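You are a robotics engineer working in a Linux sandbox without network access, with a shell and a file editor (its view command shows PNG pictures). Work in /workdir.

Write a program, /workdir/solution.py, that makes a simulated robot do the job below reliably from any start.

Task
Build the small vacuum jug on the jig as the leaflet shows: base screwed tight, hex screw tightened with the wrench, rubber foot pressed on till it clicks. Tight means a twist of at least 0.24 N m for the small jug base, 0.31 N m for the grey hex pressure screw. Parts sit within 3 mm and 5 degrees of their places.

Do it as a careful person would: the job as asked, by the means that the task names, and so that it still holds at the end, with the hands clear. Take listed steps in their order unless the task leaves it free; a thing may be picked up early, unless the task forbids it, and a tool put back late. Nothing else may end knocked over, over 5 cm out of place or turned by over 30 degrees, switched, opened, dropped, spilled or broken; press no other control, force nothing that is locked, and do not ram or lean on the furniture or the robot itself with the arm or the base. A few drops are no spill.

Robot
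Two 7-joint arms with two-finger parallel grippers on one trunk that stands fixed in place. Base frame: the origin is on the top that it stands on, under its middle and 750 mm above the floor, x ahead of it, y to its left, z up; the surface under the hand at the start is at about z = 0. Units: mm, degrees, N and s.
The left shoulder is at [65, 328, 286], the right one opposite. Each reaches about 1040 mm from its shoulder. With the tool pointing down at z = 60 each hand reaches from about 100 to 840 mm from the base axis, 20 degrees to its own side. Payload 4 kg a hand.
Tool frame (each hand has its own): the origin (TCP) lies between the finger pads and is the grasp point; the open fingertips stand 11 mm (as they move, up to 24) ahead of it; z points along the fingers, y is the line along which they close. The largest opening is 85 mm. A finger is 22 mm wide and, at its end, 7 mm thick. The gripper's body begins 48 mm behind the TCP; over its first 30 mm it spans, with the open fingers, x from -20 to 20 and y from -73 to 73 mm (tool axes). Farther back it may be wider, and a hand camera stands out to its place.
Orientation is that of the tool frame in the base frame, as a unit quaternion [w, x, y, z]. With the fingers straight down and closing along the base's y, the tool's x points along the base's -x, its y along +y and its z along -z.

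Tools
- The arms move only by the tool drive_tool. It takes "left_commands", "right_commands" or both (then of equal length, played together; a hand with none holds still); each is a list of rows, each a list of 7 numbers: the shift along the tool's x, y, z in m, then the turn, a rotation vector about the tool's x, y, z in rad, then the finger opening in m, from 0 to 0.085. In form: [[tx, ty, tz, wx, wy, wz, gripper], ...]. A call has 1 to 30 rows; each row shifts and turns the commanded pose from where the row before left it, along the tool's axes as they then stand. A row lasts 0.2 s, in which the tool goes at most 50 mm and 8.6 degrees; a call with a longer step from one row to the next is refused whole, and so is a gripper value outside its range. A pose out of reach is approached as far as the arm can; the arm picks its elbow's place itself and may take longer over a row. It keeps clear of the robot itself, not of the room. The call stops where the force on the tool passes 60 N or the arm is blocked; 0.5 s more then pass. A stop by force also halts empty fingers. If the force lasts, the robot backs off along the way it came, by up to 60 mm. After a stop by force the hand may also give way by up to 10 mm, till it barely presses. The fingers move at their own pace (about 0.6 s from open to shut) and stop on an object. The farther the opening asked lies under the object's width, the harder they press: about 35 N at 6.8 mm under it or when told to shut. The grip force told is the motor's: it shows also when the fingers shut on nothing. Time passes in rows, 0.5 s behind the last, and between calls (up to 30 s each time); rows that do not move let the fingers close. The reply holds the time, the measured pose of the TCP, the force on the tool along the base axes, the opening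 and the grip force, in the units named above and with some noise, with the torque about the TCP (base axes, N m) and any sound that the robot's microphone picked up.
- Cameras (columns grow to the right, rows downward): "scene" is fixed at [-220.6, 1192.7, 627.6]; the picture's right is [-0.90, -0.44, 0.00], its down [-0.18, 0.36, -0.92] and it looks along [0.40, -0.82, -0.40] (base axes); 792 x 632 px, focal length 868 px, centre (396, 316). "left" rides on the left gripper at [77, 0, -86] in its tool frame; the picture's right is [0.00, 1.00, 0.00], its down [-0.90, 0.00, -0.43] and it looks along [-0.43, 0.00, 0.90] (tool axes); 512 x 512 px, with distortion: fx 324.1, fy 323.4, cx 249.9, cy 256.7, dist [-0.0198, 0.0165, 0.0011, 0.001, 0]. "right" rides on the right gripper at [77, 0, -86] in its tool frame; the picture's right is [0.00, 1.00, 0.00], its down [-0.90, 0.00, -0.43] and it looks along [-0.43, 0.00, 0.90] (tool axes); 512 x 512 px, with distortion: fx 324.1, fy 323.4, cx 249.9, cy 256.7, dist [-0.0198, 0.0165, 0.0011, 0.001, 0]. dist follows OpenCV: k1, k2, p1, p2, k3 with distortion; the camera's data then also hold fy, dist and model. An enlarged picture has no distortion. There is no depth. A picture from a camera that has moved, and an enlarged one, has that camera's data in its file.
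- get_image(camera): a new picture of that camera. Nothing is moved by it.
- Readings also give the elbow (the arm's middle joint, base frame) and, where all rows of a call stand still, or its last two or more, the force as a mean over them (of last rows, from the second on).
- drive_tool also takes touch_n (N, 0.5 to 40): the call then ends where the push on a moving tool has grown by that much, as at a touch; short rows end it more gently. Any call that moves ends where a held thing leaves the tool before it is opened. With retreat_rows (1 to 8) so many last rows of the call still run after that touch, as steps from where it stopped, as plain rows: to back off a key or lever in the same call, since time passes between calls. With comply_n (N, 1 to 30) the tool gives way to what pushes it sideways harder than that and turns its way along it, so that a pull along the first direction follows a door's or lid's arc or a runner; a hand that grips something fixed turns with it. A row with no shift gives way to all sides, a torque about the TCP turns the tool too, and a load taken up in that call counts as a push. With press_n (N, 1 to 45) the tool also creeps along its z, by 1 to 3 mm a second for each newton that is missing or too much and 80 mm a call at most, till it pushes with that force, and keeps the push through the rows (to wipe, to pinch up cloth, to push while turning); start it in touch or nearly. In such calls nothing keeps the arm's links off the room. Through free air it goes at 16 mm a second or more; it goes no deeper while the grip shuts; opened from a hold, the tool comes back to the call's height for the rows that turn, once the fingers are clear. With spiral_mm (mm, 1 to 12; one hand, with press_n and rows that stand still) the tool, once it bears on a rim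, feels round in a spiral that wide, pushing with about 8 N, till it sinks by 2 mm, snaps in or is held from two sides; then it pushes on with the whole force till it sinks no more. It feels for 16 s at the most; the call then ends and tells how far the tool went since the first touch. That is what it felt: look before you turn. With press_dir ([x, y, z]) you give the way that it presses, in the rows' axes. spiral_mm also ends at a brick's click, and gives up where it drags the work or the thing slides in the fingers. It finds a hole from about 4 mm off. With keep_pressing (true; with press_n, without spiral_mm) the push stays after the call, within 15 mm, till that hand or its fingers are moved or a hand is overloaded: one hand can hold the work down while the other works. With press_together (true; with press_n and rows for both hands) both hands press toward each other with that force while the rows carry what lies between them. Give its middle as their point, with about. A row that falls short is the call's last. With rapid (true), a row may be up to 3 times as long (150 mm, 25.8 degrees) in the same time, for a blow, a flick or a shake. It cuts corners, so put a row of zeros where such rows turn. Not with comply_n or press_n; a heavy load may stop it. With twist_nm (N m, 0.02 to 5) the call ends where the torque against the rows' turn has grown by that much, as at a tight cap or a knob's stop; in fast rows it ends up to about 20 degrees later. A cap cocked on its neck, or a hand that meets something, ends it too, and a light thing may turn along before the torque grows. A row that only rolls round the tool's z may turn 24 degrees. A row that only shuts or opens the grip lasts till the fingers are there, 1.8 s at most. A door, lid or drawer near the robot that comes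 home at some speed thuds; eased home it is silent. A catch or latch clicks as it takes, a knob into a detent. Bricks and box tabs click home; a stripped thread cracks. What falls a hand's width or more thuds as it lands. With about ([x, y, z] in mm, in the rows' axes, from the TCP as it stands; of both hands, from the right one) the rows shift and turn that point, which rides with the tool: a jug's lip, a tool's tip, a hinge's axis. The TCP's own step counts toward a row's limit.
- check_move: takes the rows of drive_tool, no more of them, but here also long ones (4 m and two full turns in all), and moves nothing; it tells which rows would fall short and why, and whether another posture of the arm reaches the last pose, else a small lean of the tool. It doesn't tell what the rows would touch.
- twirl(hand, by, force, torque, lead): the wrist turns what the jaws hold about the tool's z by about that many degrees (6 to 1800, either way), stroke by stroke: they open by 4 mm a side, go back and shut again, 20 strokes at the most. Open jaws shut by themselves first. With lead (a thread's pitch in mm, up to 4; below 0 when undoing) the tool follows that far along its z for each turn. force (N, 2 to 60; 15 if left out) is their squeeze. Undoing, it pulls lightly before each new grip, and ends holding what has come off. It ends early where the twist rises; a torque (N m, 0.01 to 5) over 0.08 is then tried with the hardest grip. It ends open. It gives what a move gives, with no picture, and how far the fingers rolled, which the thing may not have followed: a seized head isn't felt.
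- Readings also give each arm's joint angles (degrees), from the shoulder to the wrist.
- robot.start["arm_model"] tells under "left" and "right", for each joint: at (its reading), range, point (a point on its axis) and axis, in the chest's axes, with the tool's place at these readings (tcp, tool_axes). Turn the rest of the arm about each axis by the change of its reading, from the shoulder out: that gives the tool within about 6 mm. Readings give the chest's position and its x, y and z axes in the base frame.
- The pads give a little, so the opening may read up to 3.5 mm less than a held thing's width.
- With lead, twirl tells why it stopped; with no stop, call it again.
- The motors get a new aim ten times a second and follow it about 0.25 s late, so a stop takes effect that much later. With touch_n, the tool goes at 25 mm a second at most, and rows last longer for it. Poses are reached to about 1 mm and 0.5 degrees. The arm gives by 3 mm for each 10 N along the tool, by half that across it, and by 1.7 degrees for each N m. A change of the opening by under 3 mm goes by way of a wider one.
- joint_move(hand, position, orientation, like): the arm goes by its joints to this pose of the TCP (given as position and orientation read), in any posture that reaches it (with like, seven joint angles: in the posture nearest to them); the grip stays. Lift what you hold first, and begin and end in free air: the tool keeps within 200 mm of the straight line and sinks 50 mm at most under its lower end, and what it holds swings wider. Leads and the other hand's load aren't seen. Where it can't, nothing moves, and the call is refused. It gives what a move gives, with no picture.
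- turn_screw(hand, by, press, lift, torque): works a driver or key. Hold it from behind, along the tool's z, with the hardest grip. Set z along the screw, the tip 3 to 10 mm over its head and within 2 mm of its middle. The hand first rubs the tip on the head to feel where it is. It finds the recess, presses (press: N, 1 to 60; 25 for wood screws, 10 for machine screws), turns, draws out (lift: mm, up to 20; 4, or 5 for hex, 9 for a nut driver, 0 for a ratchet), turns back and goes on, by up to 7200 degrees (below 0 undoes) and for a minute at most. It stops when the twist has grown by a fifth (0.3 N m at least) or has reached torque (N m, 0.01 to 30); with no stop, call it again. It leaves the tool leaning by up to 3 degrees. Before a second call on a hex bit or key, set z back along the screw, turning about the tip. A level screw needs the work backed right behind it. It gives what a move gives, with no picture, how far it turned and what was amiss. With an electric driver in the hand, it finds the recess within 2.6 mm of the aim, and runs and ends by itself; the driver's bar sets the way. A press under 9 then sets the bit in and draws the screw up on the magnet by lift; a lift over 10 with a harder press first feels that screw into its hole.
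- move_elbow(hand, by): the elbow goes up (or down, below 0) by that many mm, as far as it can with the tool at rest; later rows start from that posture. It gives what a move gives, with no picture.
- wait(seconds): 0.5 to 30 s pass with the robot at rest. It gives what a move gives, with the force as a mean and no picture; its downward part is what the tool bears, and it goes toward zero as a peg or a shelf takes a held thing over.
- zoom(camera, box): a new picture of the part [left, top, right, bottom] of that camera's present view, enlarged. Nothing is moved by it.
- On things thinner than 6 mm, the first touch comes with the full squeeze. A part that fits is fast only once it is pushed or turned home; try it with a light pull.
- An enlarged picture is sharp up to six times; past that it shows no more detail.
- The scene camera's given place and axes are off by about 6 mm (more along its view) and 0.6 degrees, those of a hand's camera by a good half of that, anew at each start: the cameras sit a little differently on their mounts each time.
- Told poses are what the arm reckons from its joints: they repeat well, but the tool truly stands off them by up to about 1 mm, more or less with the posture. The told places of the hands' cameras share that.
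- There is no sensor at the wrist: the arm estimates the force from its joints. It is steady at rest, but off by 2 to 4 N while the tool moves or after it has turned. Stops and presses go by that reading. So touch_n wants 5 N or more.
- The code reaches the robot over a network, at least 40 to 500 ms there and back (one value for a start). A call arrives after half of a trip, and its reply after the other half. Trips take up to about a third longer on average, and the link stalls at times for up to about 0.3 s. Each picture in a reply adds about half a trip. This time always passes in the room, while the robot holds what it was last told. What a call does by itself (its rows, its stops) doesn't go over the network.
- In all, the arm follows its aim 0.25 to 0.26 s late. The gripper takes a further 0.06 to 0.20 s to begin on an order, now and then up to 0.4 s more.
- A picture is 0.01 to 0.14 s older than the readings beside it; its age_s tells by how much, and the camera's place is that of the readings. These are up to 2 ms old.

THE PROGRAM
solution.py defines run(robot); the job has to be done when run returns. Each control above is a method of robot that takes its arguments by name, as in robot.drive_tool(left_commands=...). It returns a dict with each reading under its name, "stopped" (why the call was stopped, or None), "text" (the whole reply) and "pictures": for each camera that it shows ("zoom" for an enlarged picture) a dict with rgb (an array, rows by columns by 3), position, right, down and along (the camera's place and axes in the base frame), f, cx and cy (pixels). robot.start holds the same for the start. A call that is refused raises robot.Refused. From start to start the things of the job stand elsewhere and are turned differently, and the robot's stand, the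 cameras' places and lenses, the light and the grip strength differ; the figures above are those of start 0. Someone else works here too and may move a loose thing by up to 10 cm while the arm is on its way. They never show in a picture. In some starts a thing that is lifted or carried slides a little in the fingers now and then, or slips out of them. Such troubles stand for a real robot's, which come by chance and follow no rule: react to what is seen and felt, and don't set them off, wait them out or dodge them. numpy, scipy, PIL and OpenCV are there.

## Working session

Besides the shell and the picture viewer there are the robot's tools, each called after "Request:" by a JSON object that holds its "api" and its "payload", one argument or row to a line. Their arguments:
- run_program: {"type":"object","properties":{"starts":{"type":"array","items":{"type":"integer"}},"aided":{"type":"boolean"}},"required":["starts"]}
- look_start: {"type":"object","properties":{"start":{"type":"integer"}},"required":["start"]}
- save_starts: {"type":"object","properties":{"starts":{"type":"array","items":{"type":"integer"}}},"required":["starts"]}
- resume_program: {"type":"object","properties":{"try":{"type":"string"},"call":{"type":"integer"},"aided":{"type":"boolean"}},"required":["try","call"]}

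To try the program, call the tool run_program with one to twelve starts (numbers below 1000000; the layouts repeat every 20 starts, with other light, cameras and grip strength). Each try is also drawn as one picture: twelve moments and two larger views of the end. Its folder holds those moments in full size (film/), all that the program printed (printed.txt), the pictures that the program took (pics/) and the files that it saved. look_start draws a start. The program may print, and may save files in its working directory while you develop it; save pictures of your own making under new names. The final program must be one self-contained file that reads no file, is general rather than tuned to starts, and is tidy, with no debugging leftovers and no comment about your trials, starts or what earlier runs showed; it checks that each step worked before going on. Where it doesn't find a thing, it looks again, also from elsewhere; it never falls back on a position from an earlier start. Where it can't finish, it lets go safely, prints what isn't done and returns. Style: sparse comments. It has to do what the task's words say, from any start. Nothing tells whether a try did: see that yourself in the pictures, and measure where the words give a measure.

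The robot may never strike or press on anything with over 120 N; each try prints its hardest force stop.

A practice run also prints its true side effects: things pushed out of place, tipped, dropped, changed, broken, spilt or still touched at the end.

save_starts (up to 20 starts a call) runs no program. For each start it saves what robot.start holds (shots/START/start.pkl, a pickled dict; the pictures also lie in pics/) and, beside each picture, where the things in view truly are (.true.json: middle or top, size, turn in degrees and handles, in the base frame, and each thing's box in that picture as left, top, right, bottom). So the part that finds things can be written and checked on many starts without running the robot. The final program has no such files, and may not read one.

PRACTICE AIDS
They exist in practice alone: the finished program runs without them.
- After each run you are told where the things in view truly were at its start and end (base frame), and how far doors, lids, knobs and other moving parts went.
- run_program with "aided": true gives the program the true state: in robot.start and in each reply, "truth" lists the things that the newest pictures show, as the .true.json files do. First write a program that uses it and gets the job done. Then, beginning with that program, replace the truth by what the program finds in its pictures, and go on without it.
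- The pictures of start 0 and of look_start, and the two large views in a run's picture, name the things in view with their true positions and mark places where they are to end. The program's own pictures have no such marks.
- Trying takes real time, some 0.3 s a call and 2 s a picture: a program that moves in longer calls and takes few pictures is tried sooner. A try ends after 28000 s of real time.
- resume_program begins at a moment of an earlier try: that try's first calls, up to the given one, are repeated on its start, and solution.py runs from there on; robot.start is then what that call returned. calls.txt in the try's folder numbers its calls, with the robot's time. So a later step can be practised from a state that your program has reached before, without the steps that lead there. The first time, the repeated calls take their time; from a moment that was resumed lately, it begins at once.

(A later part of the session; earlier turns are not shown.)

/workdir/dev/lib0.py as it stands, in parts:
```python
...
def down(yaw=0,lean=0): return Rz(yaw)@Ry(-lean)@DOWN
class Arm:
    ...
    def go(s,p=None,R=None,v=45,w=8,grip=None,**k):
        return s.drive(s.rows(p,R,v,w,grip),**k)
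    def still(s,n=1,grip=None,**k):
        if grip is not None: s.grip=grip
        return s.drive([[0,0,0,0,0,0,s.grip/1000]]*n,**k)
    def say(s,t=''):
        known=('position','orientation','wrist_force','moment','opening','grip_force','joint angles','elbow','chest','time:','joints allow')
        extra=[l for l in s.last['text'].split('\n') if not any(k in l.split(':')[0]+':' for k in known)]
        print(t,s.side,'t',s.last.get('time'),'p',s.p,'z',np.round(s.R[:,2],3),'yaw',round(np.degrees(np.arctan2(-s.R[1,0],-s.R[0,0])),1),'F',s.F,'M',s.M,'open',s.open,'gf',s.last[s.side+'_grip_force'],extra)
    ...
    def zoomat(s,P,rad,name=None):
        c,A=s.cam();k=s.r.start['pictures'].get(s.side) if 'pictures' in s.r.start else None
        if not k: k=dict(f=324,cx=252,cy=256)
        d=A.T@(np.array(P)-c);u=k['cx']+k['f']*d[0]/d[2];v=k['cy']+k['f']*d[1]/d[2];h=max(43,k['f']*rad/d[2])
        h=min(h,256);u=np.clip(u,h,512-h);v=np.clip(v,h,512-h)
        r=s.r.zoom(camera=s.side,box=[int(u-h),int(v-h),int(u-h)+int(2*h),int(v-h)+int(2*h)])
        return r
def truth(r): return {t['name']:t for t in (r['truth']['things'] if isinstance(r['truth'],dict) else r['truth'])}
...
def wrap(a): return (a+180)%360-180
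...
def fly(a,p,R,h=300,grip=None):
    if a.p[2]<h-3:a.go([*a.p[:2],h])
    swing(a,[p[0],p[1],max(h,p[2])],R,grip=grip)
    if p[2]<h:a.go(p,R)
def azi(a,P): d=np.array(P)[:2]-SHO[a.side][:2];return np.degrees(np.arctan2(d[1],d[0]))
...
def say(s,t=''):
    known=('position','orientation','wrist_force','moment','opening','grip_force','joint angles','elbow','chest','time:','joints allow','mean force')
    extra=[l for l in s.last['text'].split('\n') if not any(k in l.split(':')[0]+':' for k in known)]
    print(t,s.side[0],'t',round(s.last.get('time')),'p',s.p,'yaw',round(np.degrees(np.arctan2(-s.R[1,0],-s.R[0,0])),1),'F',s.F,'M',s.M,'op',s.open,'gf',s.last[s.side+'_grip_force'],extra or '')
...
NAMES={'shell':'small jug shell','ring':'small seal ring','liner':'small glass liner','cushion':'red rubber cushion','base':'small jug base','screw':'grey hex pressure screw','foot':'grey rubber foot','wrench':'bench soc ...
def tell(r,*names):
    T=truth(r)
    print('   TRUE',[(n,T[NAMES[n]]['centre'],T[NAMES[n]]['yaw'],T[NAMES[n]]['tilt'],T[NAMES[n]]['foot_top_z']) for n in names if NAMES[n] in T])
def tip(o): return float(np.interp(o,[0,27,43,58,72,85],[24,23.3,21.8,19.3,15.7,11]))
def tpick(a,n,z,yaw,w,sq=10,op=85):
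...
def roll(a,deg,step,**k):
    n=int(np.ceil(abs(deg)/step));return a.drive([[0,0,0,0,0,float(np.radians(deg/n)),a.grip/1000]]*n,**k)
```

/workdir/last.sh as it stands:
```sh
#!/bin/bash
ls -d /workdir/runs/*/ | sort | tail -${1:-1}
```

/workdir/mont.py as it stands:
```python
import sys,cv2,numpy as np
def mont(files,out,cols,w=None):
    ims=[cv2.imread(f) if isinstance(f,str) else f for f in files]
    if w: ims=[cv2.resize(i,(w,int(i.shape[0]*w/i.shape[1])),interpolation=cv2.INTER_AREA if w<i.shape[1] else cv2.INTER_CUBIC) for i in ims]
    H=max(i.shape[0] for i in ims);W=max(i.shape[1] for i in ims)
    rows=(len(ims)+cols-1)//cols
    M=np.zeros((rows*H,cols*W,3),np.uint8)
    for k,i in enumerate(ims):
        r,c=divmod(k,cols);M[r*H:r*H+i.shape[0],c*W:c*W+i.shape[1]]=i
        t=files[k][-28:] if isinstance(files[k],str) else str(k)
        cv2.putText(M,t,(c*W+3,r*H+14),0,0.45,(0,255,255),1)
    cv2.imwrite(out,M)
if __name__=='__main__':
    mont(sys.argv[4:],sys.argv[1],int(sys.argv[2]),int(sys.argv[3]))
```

Request:
{"api": "resume_program", "payload": {
  "try": "runs/008_start1",
  "call": 105,
  "aided": true
}}

```text
start 1: the program ran to its end; ended at 328 s after 81 calls; force stops 0; side effects: none; picture: runs/009_start1/film.png
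truly, at the start (base frame, mm): small jug shell middle [379.0, 82.0, 53.0], turned 41.0 degrees; small seal ring middle [385.0, 286.0, 37.0], turned -90.0 degrees; small glass liner middle [498.0, 293.0, 66.0], turned 16.0 degrees; red rubber cushion middle [291.0, 266.0, 7.0], turned 124.0 degrees; small jug base middle [181.0, -60.0, 38.0], turned 53.0 degrees; grey hex pressure screw middle [299.0, -450.0, 11.0], turned 169.0 degrees; grey rubber foot middle [170.0, -334.0, 11.0], turned 17.0 degrees; leaflet middle [609.0, -134.0, 133.0], turned -87.0 degrees; bench socket wrench middle [401.0, -274.0, 36.0], turned -119.0 degrees
truly, at the end (base frame, mm): small jug shell middle [324.0, -48.0, 63.0], turned -92.0 degrees; red rubber cushion middle [324.0, -60.0, 160.0], turned 68.0 degrees; small jug base middle [324.0, -60.0, 144.0], turned 58.0 degrees; grey hex pressure screw middle [299.0, -450.0, 11.0], turned 169.0 degrees; grey rubber foot middle [170.0, -334.0, 11.0], turned 17.0 degrees; bench socket wrench middle [401.0, -274.0, 36.0], turned -119.0 degrees; leaflet middle [609.0, -134.0, 133.0], turned -87.0 degrees
open yaw -84.1 [-0.09, -0.17, -0.16, -0.04] -0.12 62.0 -89.0 151.0 0.1
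: [324.2, -58.7, 179.3]
right_orientation: [-0.004, 0.67, 0.743, -0.001]
right_wrist_force: [-2.2, 0.1, 1.1]
right_mean force: [-2.18, 0.27, 1.09]
right_moment: [-0.02, -0.4, -0.04]
right_opening: 62.0
right_grip_force: 0.1
right_joint angles: [2.6, 32.1, -62.0, 108.7, 32.4, 59.3, 17.4]
right_elbow: [279.2, -329.1, 644.7]
chest position: [0.1, 0.2, 285.9]
chest axes: [[1.0, 0.0, 0.0], [0.0, 1.0, 0.0], [0.0, 0.0, 1.0]]
shut yaw -84.3 [-0.07, -0.08, -0.1, -0.06] -0.08 61.0 -89.0 150.0 31.5
 yaw -87.6 [0.02, 0.07, 0.09, 0.1] 0.07 58.0 -92.0 150.0 30.9
 yaw -90.2 [0.74, 0.75, 0.8, 0.79] 0.77 57.0 -93.0 150.0 31.5
 yaw -94.5 [0.93, 0.9, 0.89, 0.92] 0.91 57.0 -93.0 150.0 31.2
 yaw -98.4 [0.74, 0.77, 0.76, 0.73] 0.75 57.0 -93.0 150.0 32.0
 yaw -102.5 [0.55, 0.57, 0.6, 0.6] 0.58 57.0 -93.0 150.0 31.9
 yaw -106.8 [0.41, 0.41, 0.42, 0.43] 0.42 57.0 -93.0 150.0 31.8
 yaw -110.8 [0.77, 0.81, 0.79, 0.75] 0.78 57.0 -93.0 150.0 30.3
 yaw -113.8 [0.96, 0.97, 0.94, 0.95] 0.96 57.0 -93.0 150.0 30.3
 yaw -118.6 [0.82, 0.77, 0.74, 0.77] 0.78 57.0 -93.0 150.0 32.0
open yaw -120.1 [-0.08, -0.06, -0.1, -0.15] -0.1 58.0 -92.0 150.0 0.1
twirl r t 263 p [323.4 -59.2 180. ] yaw -123.9 F [1.  0.3 0.7] M [-0.1   0.15 -0.13] op 65.1 gf 0.1 ['fingers rolled: 1.0', 'strokes: 2', 'stopped: the twist at the wrist rose to the torque asked for']
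 yaw -123.9 [-0.11, -0.12, -0.07, -0.06] -0.09 60.0 -90.0 150.0 0.1
twirl r t 279 p [323.6 -58.8 181.2] yaw -132.9 F [-1.2 -0.8  0.6] M [ 0.09 -0.14  0.  ] op 65.6 gf 0.1 ['fingers rolled: 2.0', 'strokes: 2', 'stopped: the twist at the wrist rose to the torque asked for']
 yaw -132.9 [0.09, 0.12, 0.06, 0.0] 0.07 59.0 -91.0 150.0 0.1
twirl r t 295 p [323.6 -58.2 181.7] yaw -139.8 F [-0.6  0.   1.5] M [-0.04 -0.26  0.08] op 65.1 gf 0.0 ['fingers rolled: 2.0', 'strokes: 2', 'stopped: the twist at the wrist rose to the torque asked for']
 yaw -139.8 [0.06, 0.04, 0.13, 0.13] 0.09 61.0 -89.0 150.0 0.0
twirl r t 323 p [330.5 -56.9 192.7] yaw -159.8 F [-0.2 -0.7  1.1] M [ 0.   -0.13  0.03] op 65.6 gf 0.1 ['fingers rolled: 200.0', 'strokes: 3']
 yaw -159.8 [0.07, 0.03, 0.02, 0.12] 0.06 58.0 -92.0 150.0 0.1
```

```bash
cd $(/workdir/last.sh); pwd; head -24 printed.txt | cut -c1-200; tail -1 calls.txt
```

```text
/workdir/runs/009_start1
open yaw -84.1 [-0.09, -0.17, -0.16, -0.04] -0.12 62.0 -89.0 151.0 0.1
: [324.2, -58.7, 179.3]
right_orientation: [-0.004, 0.67, 0.743, -0.001]
right_wrist_force: [-2.2, 0.1, 1.1]
right_mean force: [-2.18, 0.27, 1.09]
right_moment: [-0.02, -0.4, -0.04]
right_opening: 62.0
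right_grip_force: 0.1
right_joint angles: [2.6, 32.1, -62.0, 108.7, 32.4, 59.3, 17.4]
right_elbow: [279.2, -329.1, 644.7]
chest position: [0.1, 0.2, 285.9]
chest axes: [[1.0, 0.0, 0.0], [0.0, 1.0, 0.0], [0.0, 0.0, 1.0]]
shut yaw -84.3 [-0.07, -0.08, -0.1, -0.06] -0.08 61.0 -89.0 150.0 31.5
 yaw -87.6 [0.02, 0.07, 0.09, 0.1] 0.07 58.0 -92.0 150.0 30.9
 yaw -90.2 [0.74, 0.75, 0.8, 0.79] 0.77 57.0 -93.0 150.0 31.5
 yaw -94.5 [0.93, 0.9, 0.89, 0.92] 0.91 57.0 -93.0 150.0 31.2
 yaw -98.4 [0.74, 0.77, 0.76, 0.73] 0.75 57.0 -93.0 150.0 32.0
 yaw -102.5 [0.55, 0.57, 0.6, 0.6] 0.58 57.0 -93.0 150.0 31.9
 yaw -106.8 [0.41, 0.41, 0.42, 0.43] 0.42 57.0 -93.0 150.0 31.8
 yaw -110.8 [0.77, 0.81, 0.79, 0.75] 0.78 57.0 -93.0 150.0 30.3
 yaw -113.8 [0.96, 0.97, 0.94, 0.95] 0.96 57.0 -93.0 150.0 30.3
 yaw -118.6 [0.82, 0.77, 0.74, 0.77] 0.78 57.0 -93.0 150.0 32.0
open yaw -120.1 [-0.08, -0.06, -0.1, -0.15] -0.1 58.0 -92.0 150.0 0.1
twirl r t 263 p [323.4 -59.2 180. ] yaw -123.9 F [1.  0.3 0.7] M [-0.1   0.15 -0.13] op 65.1 gf 0.1 ['fingers rolled: 1.0', 'strokes: 2', 'stopped: the twist at the wrist rose to the torque asked for'
186 327.6 s wait
```

```bash
cd /workdir; cat > dev/e4.py <<'E'
def run(robot):
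    robot.start=robot.wait(seconds=0.5)
    L=Arm(robot,'left');R=Arm(robot,'right');R.grip=62
    J=np.array([324.6,-59.0,0.])
    def obs(z,rad,*n): tell(L.zoomat(J+[0,0,z],rad),*n)
    own=lambda:robot.zoom(camera='right',box=[136,170,376,410])
    R.go([*R.p[:2],300])
    tpick(R,'screw',10+tip(27),lambda y:y,27,op=50)
    yaw=azi(R,J)+180
    fly(R,J+[0,0,10+tip(27)+185],down(yaw));obs(190,40,'screw');own()
    R.go(J+[0,0,10+tip(27)+160],down(yaw),v=2,touch_n=6);R.say('down');obs(185,40,'screw','base')
    for i in range(2):
        roll(R,60,8,press_n=4,twist_nm=0.3);R.say('fwd');tell(R.last,'screw','base')
    R.still(1,45);R.go(R.p+[0,0,40]);obs(185,40,'screw','base');own()
    hexyaw=truth(R.last)[NAMES['screw']]['yaw']
    tpick(R,'wrench',60,lambda y:y+360,30,op=70)
    R.go([*R.p[:2],300]);own()
    y=hexyaw+60*round(wrap(yaw+60-hexyaw)/60)
    fly(R,J+[0,0,275],down(y));obs(220,60,'wrench','screw');own()
E
cat dev/lib0.py dev/e4.py > solution.py
```

```text
(no output)
```

Request:
{"api": "resume_program", "payload": {
  "try": "runs/008_start1",
  "call": 105,
  "aided": true
}}

```text
start 1: the program ran to its end; ended at 227 s after 34 calls; force stops 0; side effects: sj wrench is still touched; picture: runs/010_start1/film.png
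truly, at the start (base frame, mm): small jug shell middle [379.0, 82.0, 53.0], turned 41.0 degrees; small seal ring middle [385.0, 286.0, 37.0], turned -90.0 degrees; small glass liner middle [498.0, 293.0, 66.0], turned 16.0 degrees; red rubber cushion middle [291.0, 266.0, 7.0], turned 124.0 degrees; small jug base middle [181.0, -60.0, 38.0], turned 53.0 degrees; grey hex pressure screw middle [299.0, -450.0, 11.0], turned 169.0 degrees; grey rubber foot middle [170.0, -334.0, 11.0], turned 17.0 degrees; leaflet middle [609.0, -134.0, 133.0], turned -87.0 degrees; bench socket wrench middle [401.0, -274.0, 36.0], turned -119.0 degrees
truly, at the end (base frame, mm): small jug shell middle [324.0, -48.0, 63.0], turned -92.0 degrees; small jug base middle [324.0, -60.0, 144.0], turned 58.0 degrees; grey hex pressure screw middle [324.0, -60.0, 181.0], turned 105.0 degrees; grey rubber foot middle [170.0, -334.0, 11.0], turned 17.0 degrees; bench socket wrench middle [324.0, -58.0, 252.0], turned -75.0 degrees; leaflet middle [609.0, -134.0, 133.0], turned -87.0 degrees
grip screw r t 195 p [ 298.5 -450.3   33.2] yaw 169.0 F [ 0.3 -0.4 -0.1] M [ 0.07 -0.04  0.01] op 27.3 gf 28.0 
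   TRUE [('screw', [325.0, -59.0, 196.0], -135.0, 1, [185.0, 208.0])]
down r t 204 p [324.6 -58.8 204.1] yaw -134.4 F [ 0.9 -0.7  0.6] M [0.21 0.14 0.14] op 27.3 gf 28.1 ['stopped in row 10 (right hand): the force on the tool changed by as much as was asked']
   TRUE [('screw', [325.0, -59.0, 182.0], -135.0, 1, [171.0, 193.0]), ('base', [325.0, -59.0, 144.0], 62.0, 1, [106.0, 182.0])]
fwd r t 208 p [324.8 -59.1 203.7] yaw 165.6 F [0.1 0.9 2.7] M [0.03 0.42 0.14] op 27.3 gf 27.9 
   TRUE [('screw', [325.0, -59.0, 182.0], 165.0, 1, [170.0, 193.0]), ('base', [325.0, -60.0, 144.0], 58.0, 1, [106.0, 182.0])]
fwd r t 211 p [325.  -59.4 203.5] yaw 105.7 F [-0.8 -0.7  3.2] M [ 0.05 -0.28  0.17] op 27.3 gf 28.3 
   TRUE [('screw', [325.0, -60.0, 181.0], 105.0, 1, [170.0, 192.0]), ('base', [325.0, -60.0, 144.0], 58.0, 1, [106.0, 182.0])]
   TRUE [('screw', [324.0, -60.0, 181.0], 105.0, 0, [170.0, 192.0]), ('base', [324.0, -60.0, 144.0], 58.0, 0, [106.0, 181.0])]
grip wrench r t 222 p [ 401.  -274.5   59.4] yaw -119.2 F [ 1.  -1.6  0.8] M [0.34 0.22 0.11] op 36.1 gf 31.2 
   TRUE [('wrench', [324.0, -58.0, 252.0], -75.0, 0, [216.0, 288.0]), ('screw', [324.0, -60.0, 181.0], 105.0, 0, [170.0, 192.0])]
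```

```bash
cd $(/workdir/last.sh); pwd; head -3 printed.txt | cut -c1-200; tail -1 calls.txt;  python3 ../../mont.py ../../v/a.png 4 400 pics/*zoom.png
```

```text
/workdir/runs/010_start1
grip screw r t 195 p [ 298.5 -450.3   33.2] yaw 169.0 F [ 0.3 -0.4 -0.1] M [ 0.07 -0.04  0.01] op 27.3 gf 28.0 
   TRUE [('screw', [325.0, -59.0, 196.0], -135.0, 1, [185.0, 208.0])]
down r t 204 p [324.6 -58.8 204.1] yaw -134.4 F [ 0.9 -0.7  0.6] M [0.21 0.14 0.14] op 27.3 gf 28.1 ['stopped in row 10 (right hand): the force on the tool changed by as much as was asked']
139 227.0 s zoom
```

View /workdir/v/a.png

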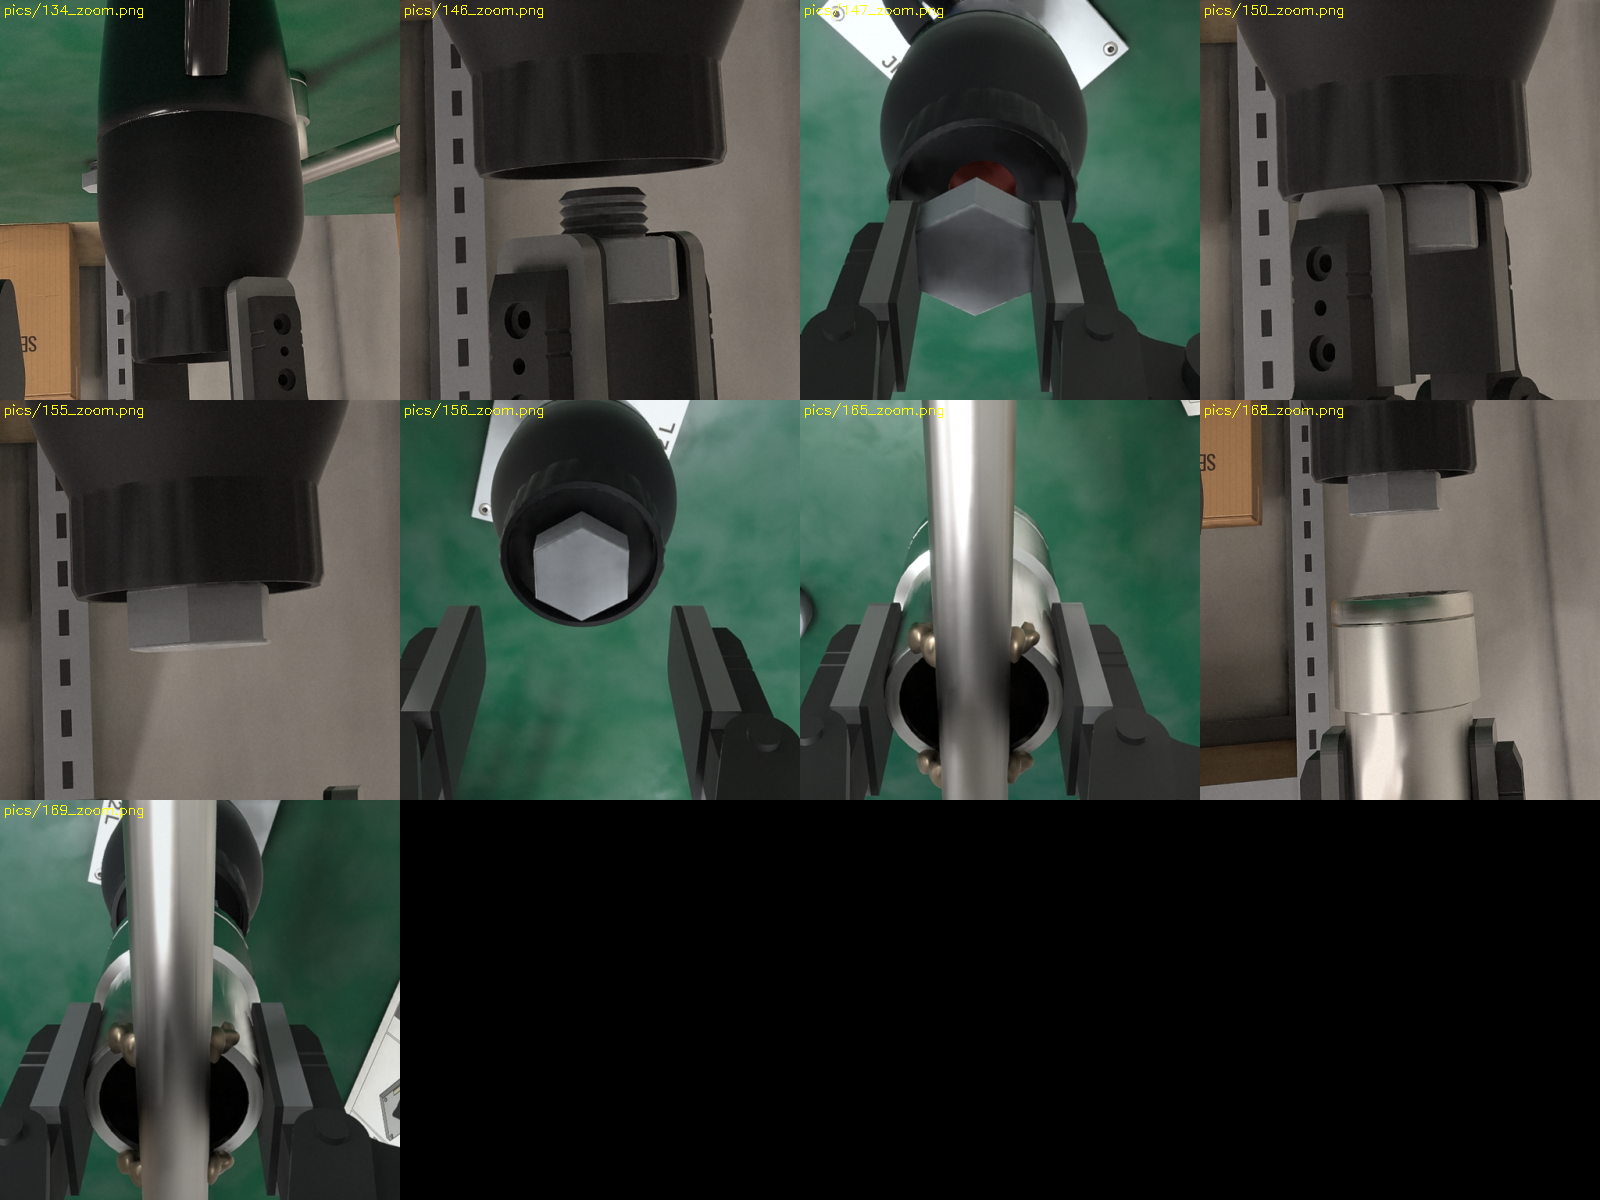

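```bash
cd /workdir; cat > dev/e4.py <<'E'
def run(robot):
    robot.start=robot.wait(seconds=0.5)
    L=Arm(robot,'left');R=Arm(robot,'right');R.grip=20
    J=np.array([324.4,-59.6,0.])
    def obs(z,rad,*n): tell(L.zoomat(J+[0,0,z],rad),*n)
    yw=lambda:np.degrees(np.arctan2(-R.R[1,0],-R.R[0,0]))
    def st(t):
        T=truth(R.last);g=lambda n:(T[NAMES[n]]['yaw'],T[NAMES[n]]['foot_top_z'][0],T[NAMES[n]]['tilt'])
        print(t,R.p,round(yw(),1),R.F,R.M[2],R.open,(R.last['stopped'] or '')[-30:],g('wrench'),g('screw'),g('base')[0],R.last.get('sound',''))
    y=yw()
    for k in range(6):
        R.go(J+[0,0,256],down(y));R.go(J+[0,0,230],down(y),v=3,touch_n=6);st('seat')
        if k==0:obs(190,40)
        for i in range(2):
            r=roll(R,90,6,press_n=4,twist_nm=0.3);st('fwd')
            if r['stopped']:break
        if r['stopped']:break
        R.go(R.p+[0,0,20],v=8);st('up');roll(R,-180,24)
    R.still(2);st('')
    for i in range(12):
        roll(R,2 if i<6 else 8,1 if i<6 else 2);R.still(1);st('')
    R.say()
    obs(190,40)
E
cat dev/lib0.py dev/e4.py > solution.py
```

```text
(no output)
```

Request:
{"api": "resume_program", "payload": {
  "try": "runs/010_start1",
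  "call": 139,
  "aided": true
}}

```text
start 1: the program ran to its end; ended at 317 s after 56 calls; force stops 0; side effects: sj wrench is still touched; picture: runs/011_start1/film.png
truly, at the start (base frame, mm): small jug shell middle [379.0, 82.0, 53.0], turned 41.0 degrees; small seal ring middle [385.0, 286.0, 37.0], turned -90.0 degrees; small glass liner middle [498.0, 293.0, 66.0], turned 16.0 degrees; red rubber cushion middle [291.0, 266.0, 7.0], turned 124.0 degrees; small jug base middle [181.0, -60.0, 38.0], turned 53.0 degrees; grey hex pressure screw middle [299.0, -450.0, 11.0], turned 169.0 degrees; grey rubber foot middle [170.0, -334.0, 11.0], turned 17.0 degrees; leaflet middle [609.0, -134.0, 133.0], turned -87.0 degrees; bench socket wrench middle [401.0, -274.0, 36.0], turned -119.0 degrees
truly, at the end (base frame, mm): small jug shell middle [324.0, -48.0, 63.0], turned -93.0 degrees; small jug base middle [324.0, -60.0, 144.0], turned 57.0 degrees; grey hex pressure screw middle [324.0, -60.0, 178.0], turned 131.0 degrees; grey rubber foot middle [170.0, -334.0, 11.0], turned 17.0 degrees; bench socket wrench middle [324.0, -60.0, 220.0], turned 128.0 degrees; leaflet middle [609.0, -134.0, 133.0], turned -87.0 degrees
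174.0, 1) (-136.0, 169.0, 0) 59.0 
fwd [324.1 -60.  246.9] -164.8 [2.2 0.3 0.1] 0.15 36.1  (-165.0, 174.0, 1) (137.0, 168.0, 0) 58.0 
fwd [324.2 -59.9 247. ] 105.5 [ 0.5  0.6 -0.6] 0.08 36.1  (105.0, 174.0, 1) (47.0, 168.0, 0) 58.0 
up [324.9 -59.9 265.4] 105.5 [ 1.3  0.1 -4.4] -0.06 36.1  (105.0, 193.0, 1) (47.0, 168.0, 0) 58.0 
seat [323.4 -59.3 260.9] -74.8 [-0.6  1.2 -4.9] -0.13 36.1 , as far along as the tool got (-75.0, 185.0, 3) (47.0, 168.0, 0) 58.0 
fwd [324.4 -59.8 259.9] -164.5 [ 2.9  1.2 -0.1] -0.01 36.1  (-165.0, 183.0, 3) (-39.0, 167.0, 1) 58.0 
fwd [323.6 -59.1 260.5] 105.4 [ 0.4 -1.3  1.2] 0.0 36.1  (105.0, 184.0, 3) (-110.0, 167.0, 2) 58.0 
up [323.8 -59.7 279.3] 105.4 [ 0.8 -0.5 -5.5] 0.05 36.1  (105.0, 202.0, 3) (-110.0, 167.0, 0) 58.0 
seat [323.7 -58.9 262.5] -74.3 [-0.7 -0.6 -4.3] -0.14 36.1 , as far along as the tool got (-74.0, 188.0, 1) (-110.0, 167.0, 0) 58.0 
fwd [323.4 -59.8 257.9] -164.1 [ 1.9  0.6 -0.6] 0.1 36.1  (-164.0, 182.0, 1) (-162.0, 167.0, 0) 58.0 
fwd [323.6 -59.6 257. ] 177.9 [ 2.   0.7 -5.6] -0.08 36.1 d pose is now the measured one (178.0, 181.0, 1) (179.0, 167.0, 0) 58.0 
 [323.6 -59.8 257.5] 178.1 [ 1.7  0.8 -5.4] -0.03 36.1  (178.0, 182.0, 1) (179.0, 167.0, 0) 58.0 
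 [323.6 -59.8 257.4] 176.3 [ 1.9  1.1 -6. ] 0.04 36.1  (176.0, 182.0, 1) (178.0, 167.0, 0) 58.0 
 [323.6 -59.9 257.5] 174.2 [ 1.9  0.4 -6.2] 0.16 36.1  (174.0, 182.0, 1) (176.0, 167.0, 0) 58.0 
 [323.6 -59.8 257.4] 172.0 [ 1.4  1.  -4.3] 0.26 36.1  (172.0, 182.0, 1) (174.0, 167.0, 0) 58.0 
 [323.5 -59.8 257.5] 169.9 [ 2.1  1.3 -7.3] 0.27 36.1  (170.0, 182.0, 1) (172.0, 167.0, 0) 58.0 
 [323.5 -59.7 257.5] 167.8 [ 1.8  1.1 -4.3] 0.04 36.1  (168.0, 182.0, 1) (170.0, 167.0, 0) 58.0 
 [323.5 -59.8 257.5] 165.9 [ 1.2  1.2 -7.4] 0.12 36.1  (166.0, 182.0, 1) (168.0, 167.0, 0) 58.0 
 [323.4 -59.5 257.5] 157.9 [ 1.5  0.2 -4.3] 0.1 36.1  (158.0, 182.0, 1) (160.0, 167.0, 0) 57.0 
 [323.5 -59.6 257.5] 149.7 [ 1.   0.8 -7.5] 0.22 36.1  (150.0, 182.0, 1) (152.0, 167.0, 0) 57.0 
 [323.6 -59.3 257.5] 141.6 [ 1.7  0.6 -4.2] 0.43 36.1  (142.0, 182.0, 1) (144.0, 167.0, 0) 57.0 
 [323.4 -59.3 257.5] 133.7 [ 1.6  1.2 -6.9] 0.42 36.1  (134.0, 183.0, 1) (136.0, 167.0, 0) 57.0 
 [323.3 -58.9 257.9] 126.3 [ 1.1  0.5 -4.1] 0.73 36.1  (128.0, 183.0, 1) (131.0, 167.0, 0) 57.0 
 [323.2 -59.2 257.9] 118.2 [ 0.8  0.4 -3.7] 0.65 36.7  (128.0, 183.0, 1) (131.0, 167.0, 0) 57.0 
 r t 316 p [323.2 -59.2 257.9] yaw 118.2 F [ 0.8  0.4 -3.7] M [0.13 0.07 0.65] op 36.7 gf 31.9 
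   TRUE []
```

```bash
cd $(/workdir/last.sh); pwd; head -12 printed.txt | cut -c1-200; tail -1 calls.txt
```

```text
/workdir/runs/011_start1
seat [324.2 -60.  257.5] -74.8 [-0.4  0.1 -3.6] -0.12 36.1 , as far along as the tool got (-75.0, 188.0, 1) (105.0, 170.0, 0) 58.0 
   TRUE []
fwd [324.5 -59.7 257.6] -164.9 [ 1.7  2.3 -2.6] 0.04 36.1  (-165.0, 188.0, 2) (21.0, 170.0, 0) 58.0 
fwd [324.6 -59.7 257.6] 105.2 [ 1.5 -1.1 -0.5] 0.08 36.1  (105.0, 189.0, 1) (-57.0, 169.0, 0) 58.0 
up [324.8 -59.8 276.7] 105.3 [ 1.1  0.7 -4.7] -0.06 36.1  (105.0, 208.0, 1) (-57.0, 169.0, 0) 58.0 
seat [324.4 -59.  262.4] -74.8 [ 0.5  0.4 -2.1] -0.14 36.1 , as far along as the tool got (-75.0, 190.0, 1) (-57.0, 169.0, 0) 58.0 
fwd [324.4 -59.8 262.6] -164.7 [ 4.1  0.7 -0.3] -0.14 36.1  (-165.0, 190.0, 1) (-76.0, 169.0, 0) 58.0 
fwd [323.6 -59.5 261.2] 105.5 [1.3 1.5 0.1] -0.21 36.1  (105.0, 188.0, 1) (-131.0, 169.0, 0) 58.0 
up [324.1 -59.7 280.9] 105.5 [ 2.   1.2 -6.8] -0.13 36.1  (106.0, 208.0, 1) (-131.0, 169.0, 0) 58.0 
seat [324.3 -59.8 246.9] -74.8 [ 0.   0.  -2.8] 0.1 36.1 , as far along as the tool got (-75.0, 174.0, 1) (-136.0, 169.0, 0) 59.0 
fwd [324.1 -60.  246.9] -164.8 [2.2 0.3 0.1] 0.15 36.1  (-165.0, 174.0, 1) (137.0, 168.0, 0) 58.0 
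fwd [324.2 -59.9 247. ] 105.5 [ 0.5  0.6 -0.6] 0.08 36.1  (105.0, 174.0, 1) (47.0, 168.0, 0) 58.0 
195 316.6 s zoom
```

```bash
cd /workdir; cat > dev/e4.py <<'E'
def run(robot):
    robot.start=robot.wait(seconds=0.5)
    L=Arm(robot,'left');R=Arm(robot,'right');R.grip=0
    J=np.array([324.4,-59.9,0.])
    yw=lambda:np.degrees(np.arctan2(-R.R[1,0],-R.R[0,0]))
    def st(t):
        T=truth(R.last);g=lambda n:(T[NAMES[n]]['centre'],T[NAMES[n]]['yaw'],T[NAMES[n]]['tilt'])
        ex=[l[-150:] for l in R.last['text'].split('\n') if 'spiral' in l or 'sound' in l or 'felt' in l]
        print(t,R.p,round(yw(),1),R.F,R.M[2],'S' if R.last['stopped'] else '',g('wrench'),round(R.p[2]-g('wrench')[0][2]+36),g('screw')[1],ex or '')
    st('start');R.still(2);st('shut')
    for mode in ('press','comply','spiral'):
      for off,dy in (([0,0],0),([1.5,0],0),([0,-1.5],6)):
        h=truth(R.last)[NAMES['screw']]['yaw'];y=h+60*round(wrap(-75-h)/60)+dy
        R.go(J+[*off,275],down(y));R.go(J+[*off,230],down(y),v=3,touch_n=6);st(mode+' touch')
        if mode=='press':R.still(8,press_n=15)
        if mode=='comply':R.still(8,press_n=15,comply_n=2)
        if mode=='spiral':R.still(3,press_n=15,spiral_mm=3)
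        st('  in')
        R.go([*R.p[:2],275],v=8)
E
cat dev/lib0.py dev/e4.py > solution.py
```

```text
(no output)
```

Request:
{"api": "resume_program", "payload": {
  "try": "runs/010_start1",
  "call": 139,
  "aided": true
}}

```text
start 1: the program ran to its end; ended at 333 s after 38 calls; force stops 0; side effects: sj wrench is still touched; picture: runs/012_start1/film.png
truly, at the start (base frame, mm): small jug shell middle [379.0, 82.0, 53.0], turned 41.0 degrees; small seal ring middle [385.0, 286.0, 37.0], turned -90.0 degrees; small glass liner middle [498.0, 293.0, 66.0], turned 16.0 degrees; red rubber cushion middle [291.0, 266.0, 7.0], turned 124.0 degrees; small jug base middle [181.0, -60.0, 38.0], turned 53.0 degrees; grey hex pressure screw middle [299.0, -450.0, 11.0], turned 169.0 degrees; grey rubber foot middle [170.0, -334.0, 11.0], turned 17.0 degrees; leaflet middle [609.0, -134.0, 133.0], turned -87.0 degrees; bench socket wrench middle [401.0, -274.0, 36.0], turned -119.0 degrees
truly, at the end (base frame, mm): small jug shell middle [325.0, -49.0, 63.0], turned -91.0 degrees; small jug base middle [325.0, -61.0, 144.0], turned 59.0 degrees; grey hex pressure screw middle [325.0, -61.0, 181.0], turned 96.0 degrees; grey rubber foot middle [170.0, -334.0, 11.0], turned 17.0 degrees; bench socket wrench middle [325.0, -63.0, 241.0], turned -75.0 degrees; leaflet middle [609.0, -134.0, 133.0], turned -87.0 degrees
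start [324.  -59.  275.8] -74.8 [-1.6 -1.1 -4.1] -0.03  ([324.0, -58.0, 245.0], -75.0, 0) 67 105.0 
shut [323.9 -59.  275.7] -74.8 [-1.6 -1.  -4.2] -0.03  ([324.0, -58.0, 245.0], -75.0, 0) 67 105.0 
press touch [324.6 -59.8 258.6] -75.3 [-0.2 -0.8 -2.9] 0.28 S ([324.0, -59.0, 228.0], -75.0, 0) 67 105.0 
  in [324.6 -58.5 257.9] -75.2 [-1.5 -0.8 10.3] 0.19  ([324.0, -58.0, 227.0], -75.0, 2) 67 105.0 
press touch [325.4 -59.2 258.7] -74.8 [ 0.  -0.3 -2.5] 0.16 S ([325.0, -58.0, 228.0], -75.0, 2) 67 105.0 
  in [325.8 -58.8 258.4] -74.8 [-0.7 -0.8 10.6] 0.09  ([325.0, -58.0, 228.0], -75.0, 1) 66 105.0 
press touch [324.8 -60.7 258.8] -69.2 [ 0.   0.7 -2.8] -0.05 S ([324.0, -60.0, 228.0], -69.0, 2) 67 105.0 
  in [324.9 -60.1 258.7] -69.2 [-0.3 -1.3 10.4] 0.07  ([324.0, -59.0, 228.0], -69.0, 1) 67 105.0 
comply touch [324.3 -59.7 242.6] -75.0 [ 0.6  0.9 -2.4] 0.39 S ([324.0, -59.0, 212.0], -75.0, 1) 67 105.0 
  in [324.8 -59.5 242.3] -75.4 [-0.3 -1.4  8.9] 0.16  ([324.0, -59.0, 212.0], -75.0, 1) 66 105.0 
comply touch [326.2 -60.1 258.8] -74.9 [ 0.8  0.  -1.2] 0.19 S ([326.0, -59.0, 228.0], -75.0, 1) 67 105.0 
  in [326.1 -58.9 258.5] -74.8 [ 0.1 -1.3  9.7] 0.11  ([326.0, -58.0, 228.0], -75.0, 1) 66 105.0 
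comply touch [324.1 -62.1 258.8] -69.1 [ 0.2  2.1 -3.1] 0.33 S ([324.0, -61.0, 228.0], -69.0, 1) 67 105.0 
  in [324.8 -59.8 258.5] -69.1 [-1.  -0.5 11. ] 0.33  ([324.0, -58.0, 228.0], -69.0, 0) 66 105.0 
spiral touch [324.8 -59.6 242.6] -75.0 [ 0.9  0.2 -4.4] -0.06 S ([324.0, -59.0, 212.0], -75.0, 1) 67 105.0 
  in [327.3 -58.3 242.9] -74.3 [-0.3 -1.5  0.5] -0.06  ([327.0, -58.0, 212.0], -74.0, 1) 67 106.0 
spiral touch [326.7 -59.6 258.5] -74.0 [-0.1 -0.2 -2.7] 0.2 S ([326.0, -59.0, 228.0], -74.0, 1) 66 106.0 
  in [328.5 -59.6 258.5] -75.1 [-2.5 -0.3  3.4] 0.31  ([328.0, -59.0, 228.0], -75.0, 1) 66 99.0 
spiral touch [324.5 -60.9 258.5] -75.0 [-1.3  1.  -1.6] -0.09 S ([324.0, -60.0, 228.0], -75.0, 1) 66 99.0 
  in [325.5 -62.3 258.4] -75.9 [-0.6  1.8  3.5] -0.04  ([325.0, -61.0, 228.0], -76.0, 1) 66 96.0
```

```bash
cd $(/workdir/last.sh); pwd; head -6 printed.txt | cut -c1-200; tail -1 calls.txt
```

```text
/workdir/runs/012_start1
start [324.  -59.  275.8] -74.8 [-1.6 -1.1 -4.1] -0.03  ([324.0, -58.0, 245.0], -75.0, 0) 67 105.0 
shut [323.9 -59.  275.7] -74.8 [-1.6 -1.  -4.2] -0.03  ([324.0, -58.0, 245.0], -75.0, 0) 67 105.0 
press touch [324.6 -59.8 258.6] -75.3 [-0.2 -0.8 -2.9] 0.28 S ([324.0, -59.0, 228.0], -75.0, 0) 67 105.0 
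  in [324.6 -58.5 257.9] -75.2 [-1.5 -0.8 10.3] 0.19  ([324.0, -58.0, 227.0], -75.0, 2) 67 105.0 
press touch [325.4 -59.2 258.7] -74.8 [ 0.  -0.3 -2.5] 0.16 S ([325.0, -58.0, 228.0], -75.0, 2) 67 105.0 
  in [325.8 -58.8 258.4] -74.8 [-0.7 -0.8 10.6] 0.09  ([325.0, -58.0, 228.0], -75.0, 1) 66 105.0 
177 332.8 s drive_tool
```

```bash
cd /workdir; cat > dev/e4.py <<'E'
def run(robot):
    robot.start=robot.wait(seconds=0.5)
    L=Arm(robot,'left');R=Arm(robot,'right');R.grip=0
    J=np.array([324.4,-60.1,0.])
    yw=lambda:np.degrees(np.arctan2(-R.R[1,0],-R.R[0,0]))
    g=lambda n:(lambda t:(t['centre'],t['yaw'],t['tilt']))(truth(R.last)[NAMES[n]])
    def st(t): print(t,R.p,round(yw(),1),R.F,R.M[2],R.open,'S' if R.last['stopped'] else '',g('wrench'),round(R.p[2]-g('wrench')[0][2]+36),g('screw')[1]-g('base')[1],R.last.get('sound',''))
    st('start');rng=np.random.default_rng(0);out=[]
    for i in range(40):
        hang=R.p[2]-g('wrench')[0][2]+36;h=g('screw')[1];y=h+60*round(wrap(-15-h)/60)
        off=rng.uniform(-1.4,1.4,2)*(i<30)
        R.go(J+[*off,195+hang],down(y),v=10);R.go(J+[*off,187+hang],down(y),v=2,touch_n=5)
        ok=g('wrench')[0][2]-36<189.5;out.append((*(R.p-J)[:2].round(1).tolist(),int(g('wrench')[0][2]-36),round(hang)))
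        if ok and i>=30:break
        R.go([*R.p[:2],195+hang],v=8)
    print(out)
    R.go(R.p-[0,0,18],v=3,touch_n=6);st('seat')
    for k in range(5):
        r=roll(R,180,8,press_n=3,twist_nm=0.35);st('fwd')
        if r['stopped']:break
        R.still(1,60);R.go(J+[0,0,275]);roll(R,-180,24);R.go(J+[0,0,228]);R.still(1,0);st('regrip')
    for i in range(22):
        roll(R,5,1);R.still(1);print(round(yw()),R.M[2],R.open,g('wrench')[1],g('screw')[1]-g('base')[1],g('base')[1]-g('shell')[1],R.last.get('sound',''),end=' | ')
        if R.M[2]>3:break
    R.say()
E
cat dev/lib0.py dev/e4.py > solution.py
```

```text
(no output)
```

Request:
{"api": "resume_program", "payload": {
  "try": "runs/010_start1",
  "call": 139,
  "aided": true
}}

```text
start 1: the program ran to its end; ended at 394 s after 145 calls; force stops 0; side effects: sj wrench is still touched; picture: runs/013_start1/film.png
truly, at the start (base frame, mm): small jug shell middle [379.0, 82.0, 53.0], turned 41.0 degrees; small seal ring middle [385.0, 286.0, 37.0], turned -90.0 degrees; small glass liner middle [498.0, 293.0, 66.0], turned 16.0 degrees; red rubber cushion middle [291.0, 266.0, 7.0], turned 124.0 degrees; small jug base middle [181.0, -60.0, 38.0], turned 53.0 degrees; grey hex pressure screw middle [299.0, -450.0, 11.0], turned 169.0 degrees; grey rubber foot middle [170.0, -334.0, 11.0], turned 17.0 degrees; leaflet middle [609.0, -134.0, 133.0], turned -87.0 degrees; bench socket wrench middle [401.0, -274.0, 36.0], turned -119.0 degrees
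truly, at the end (base frame, mm): small jug shell middle [324.0, -48.0, 63.0], turned -93.0 degrees; small jug base middle [324.0, -60.0, 144.0], turned 58.0 degrees; grey hex pressure screw middle [324.0, -60.0, 178.0], turned -2.0 degrees; grey rubber foot middle [170.0, -334.0, 11.0], turned 17.0 degrees; bench socket wrench middle [323.0, -60.0, 211.0], turned -123.0 degrees; leaflet middle [609.0, -134.0, 133.0], turned -87.0 degrees
start [324.  -59.  275.8] -74.8 [-1.6 -1.1 -4.1] -0.03 36.1  ([324.0, -58.0, 245.0], -75.0, 0) 67 47.0 
[(-0.1, -0.2, 187, 67), (-0.9, -1.0, 192, 66), (1.3, 1.2, 192, 66), (0.5, 0.7, 187, 66), (-0.3, 1.8, 187, 67), (0.7, -1.2, 187, 67), (0.6, -1.5, 187, 67), (1.1, 0.0, 186, 67), (0.8, -0.1, 187, 67), (-0.3, 0.2, 192, 66), (-1.7, -1.0, 192, 67), (0.6, 0.2, 186, 66), (-0.1, 0.1, 187, 67), (1.6, 0.6, 191, 67), (1.0, 0.1, 187, 67), (0.9, -0.6, 187, 66), (-1.0, 0.6, 192, 67), (0.4, -0.6, 187, 66), (-0.2, 0.5, 192, 67), (1.6, -0.4, 187, 67), (0.6, -0.7, 187, 67), (0.6, 0.1, 187, 67), (-0.3, 1.2, 192, 67), (-0.9, 0.5, 192, 67), (-1.4, 1.2, 192, 66), (0.6, -1.2, 188, 67), (0.7, -0.6, 186, 66), (-0.9, -1.3, 192, 66), (0.0, 0.8, 192, 67), (-0.9, -0.5, 192, 66), (-0.5, 0.1, 187, 67)]
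seat [324.6 -59.7 242.9] -14.0 [ 1.  -0.7 -3.2] -0.05 36.1 S ([323.0, -60.0, 212.0], -14.0, 0) 67 48.0 
fwd [323.9 -59.9 241.7] 166.1 [ 5.1  1.5 -0.1] 0.23 36.1  ([325.0, -60.0, 211.0], 166.0, 0) 67 -131.0 
regrip [323.9 -60.  228.6] -14.1 [1.  0.9 1.8] -0.17 36.1  ([324.0, -60.0, 211.0], 166.0, 0) 54 -131.0 
fwd [323.8 -60.2 228.6] 166.1 [4.6 1.9 0.3] 0.37 36.1 S ([324.0, -61.0, 211.0], -14.0, 0) 54 50.0 
161 0.1 36.1 -18.0 45.0 151.0  | 156 0.03 36.1 -23.0 40.0 151.0  | 151 0.04 36.1 -29.0 35.0 151.0  | 146 0.13 36.1 -34.0 30.0 151.0  | 141 -0.04 36.1 -38.0 25.0 151.0  | 136 0.19 36.1 -43.0 20.0 151.0  | 131 0.21 36.1 -49.0 15.0 151.0  | 126 0.13 36.1 -54.0 10.0 151.0  | 121 0.08 36.1 -58.0 5.0 151.0  | 116 -0.07 36.1 -64.0 0.0 151.0  | 111 0.13 36.1 -69.0 -5.0 151.0  | 106 -0.13 36.1 -74.0 -10.0 151.0  | 101 -0.04 36.1 -78.0 -15.0 151.0  | 96 0.15 36.1 -84.0 -20.0 151.0  | 91 0.06 36.1 -89.0 -25.0 151.0  | 87 0.01 36.1 -93.0 -30.0 151.0  | 81 -0.06 36.1 -98.0 -35.0 151.0  | 76 -0.02 36.1 -104.0 -40.0 151.0  | 71 -0.06 36.1 -108.0 -45.0 151.0  | 66 0.1 36.1 -113.0 -50.0 151.0  | 61 -0.13 36.1 -118.0 -55.0 151.0  | 56 0.03 36.1 -123.0 -60.0 151.0  |  r t 394 p [323.4 -59.9 228.3] yaw 56.3 F [1.5 1.  0.7] M [0.13 0.25 0.03] op 36.1 gf 31.6
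```

```bash
cd $(/workdir/last.sh); pwd; head -7 printed.txt | cut -c1-1000; tail -1 calls.txt
```

```text
/workdir/runs/013_start1
start [324.  -59.  275.8] -74.8 [-1.6 -1.1 -4.1] -0.03 36.1  ([324.0, -58.0, 245.0], -75.0, 0) 67 47.0 
[(-0.1, -0.2, 187, 67), (-0.9, -1.0, 192, 66), (1.3, 1.2, 192, 66), (0.5, 0.7, 187, 66), (-0.3, 1.8, 187, 67), (0.7, -1.2, 187, 67), (0.6, -1.5, 187, 67), (1.1, 0.0, 186, 67), (0.8, -0.1, 187, 67), (-0.3, 0.2, 192, 66), (-1.7, -1.0, 192, 67), (0.6, 0.2, 186, 66), (-0.1, 0.1, 187, 67), (1.6, 0.6, 191, 67), (1.0, 0.1, 187, 67), (0.9, -0.6, 187, 66), (-1.0, 0.6, 192, 67), (0.4, -0.6, 187, 66), (-0.2, 0.5, 192, 67), (1.6, -0.4, 187, 67), (0.6, -0.7, 187, 67), (0.6, 0.1, 187, 67), (-0.3, 1.2, 192, 67), (-0.9, 0.5, 192, 67), (-1.4, 1.2, 192, 66), (0.6, -1.2, 188, 67), (0.7, -0.6, 186, 66), (-0.9, -1.3, 192, 66), (0.0, 0.8, 192, 67), (-0.9, -0.5, 192, 66), (-0.5, 0.1, 187, 67)]
seat [324.6 -59.7 242.9] -14.0 [ 1.  -0.7 -3.2] -0.05 36.1 S ([323.0, -60.0, 212.0], -14.0, 0) 67 48.0 
fwd [323.9 -59.9 241.7] 166.1 [ 5.1  1.5 -0.1] 0.23 36.1  ([325.0, -60.0, 211.0], 166.0, 0) 67 -131.0 
regrip [323.9 -60.  228.6] -14.1 [1.  0.9 1.8] -0.17 36.1  ([324.0, -60.0, 211.0], 166.0, 0) 54 -131.0 
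fwd [323.8 -60.2 228.6] 166.1 [4.6 1.9 0.3] 0.37 36.1 S ([324.0, -61.0, 211.0], -14.0, 0) 54 50.0 
161 0.1 36.1 -18.0 45.0 151.0  | 156 0.03 36.1 -23.0 40.0 151.0  | 151 0.04 36.1 -29.0 35.0 151.0  | 146 0.13 36.1 -34.0 30.0 151.0  | 141 -0.04 36.1 -38.0 25.0 151.0  | 136 0.19 36.1 -43.0 20.0 151.0  | 131 0.21 36.1 -49.0 15.0 151.0  | 126 0.13 36.1 -54.0 10.0 151.0  | 121 0.08 36.1 -58.0 5.0 151.0  | 116 -0.07 36.1 -64.0 0.0 151.0  | 111 0.13 36.1 -69.0 -5.0 151.0  | 106 -0.13 36.1 -74.0 -10.0 151.0  | 101 -0.04 36.1 -78.0 -15.0 151.0  | 96 0.15 36.1 -84.0 -20.0 151.0  | 91 0.06 36.1 -89.0 -25.0 151.0  | 87 0.01 36.1 -93.0 -30.0 151.0  | 81 -0.06 36.1 -98.0 -35.0 151.0  | 76 -0.02 36.1 -104.0 -40.0 151.0  | 71 -0.06 36.1 -108.0 -45.0 151.0  | 66 0.1 36.1 -113.0 -50.0 151.0  | 61 -0.13 36.1 -118.0 -55.0 151.0  | 56 0.03 36.1 -123.0 -60.0 151.0  |  r t 394 p [323.4 -59.9 228.3] yaw 56.3 F [1.5 1.  0.7] M [0.13 0.25 0.03] op 36.1 gf 31.6 
284 394.0 s drive_tool
```

```bash
cd /workdir; cat > dev/e4.py <<'E'
def run(robot):
    robot.start=robot.wait(seconds=0.5)
    L=Arm(robot,'left');R=Arm(robot,'right');R.grip=0
    J=np.array([324.0,-60.1,0.])
    yw=lambda:np.degrees(np.arctan2(-R.R[1,0],-R.R[0,0]))
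    g=lambda n:(lambda t:(t['centre'],t['yaw'],t['tilt']))(truth(R.last)[NAMES[n]])
    def st(t): print(t,R.p,round(yw(),1),R.F,R.M[2],R.open,'S' if R.last['stopped'] else '',g('wrench'),round(R.p[2]-g('wrench')[0][2]+36),g('screw')[1]-g('base')[1],R.last.get('sound',''))
    def regrip(): R.still(1,60);R.go(J+[0,0,275]);roll(R,-180,24);R.go(J+[0,0,228]);R.still(1,0);st('regrip')
    regrip();roll(R,170,8,press_n=3,twist_nm=0.6);st('fwd');regrip()
    for i in range(45):
        roll(R,3,1);R.still(1);print(round(yw()),R.M[2],R.open,int(g('wrench')[1]),int(wrap(g('screw')[1]-g('base')[1])),int(g('base')[1]-g('shell')[1]),[l for l in R.last['text'].split('\n') if 'sound' in l or 'heard' in l] or '',end=' | ')
        if R.M[2]>4:break
    R.say()
E
cat dev/lib0.py dev/e4.py > solution.py
```

```text
(no output)
```

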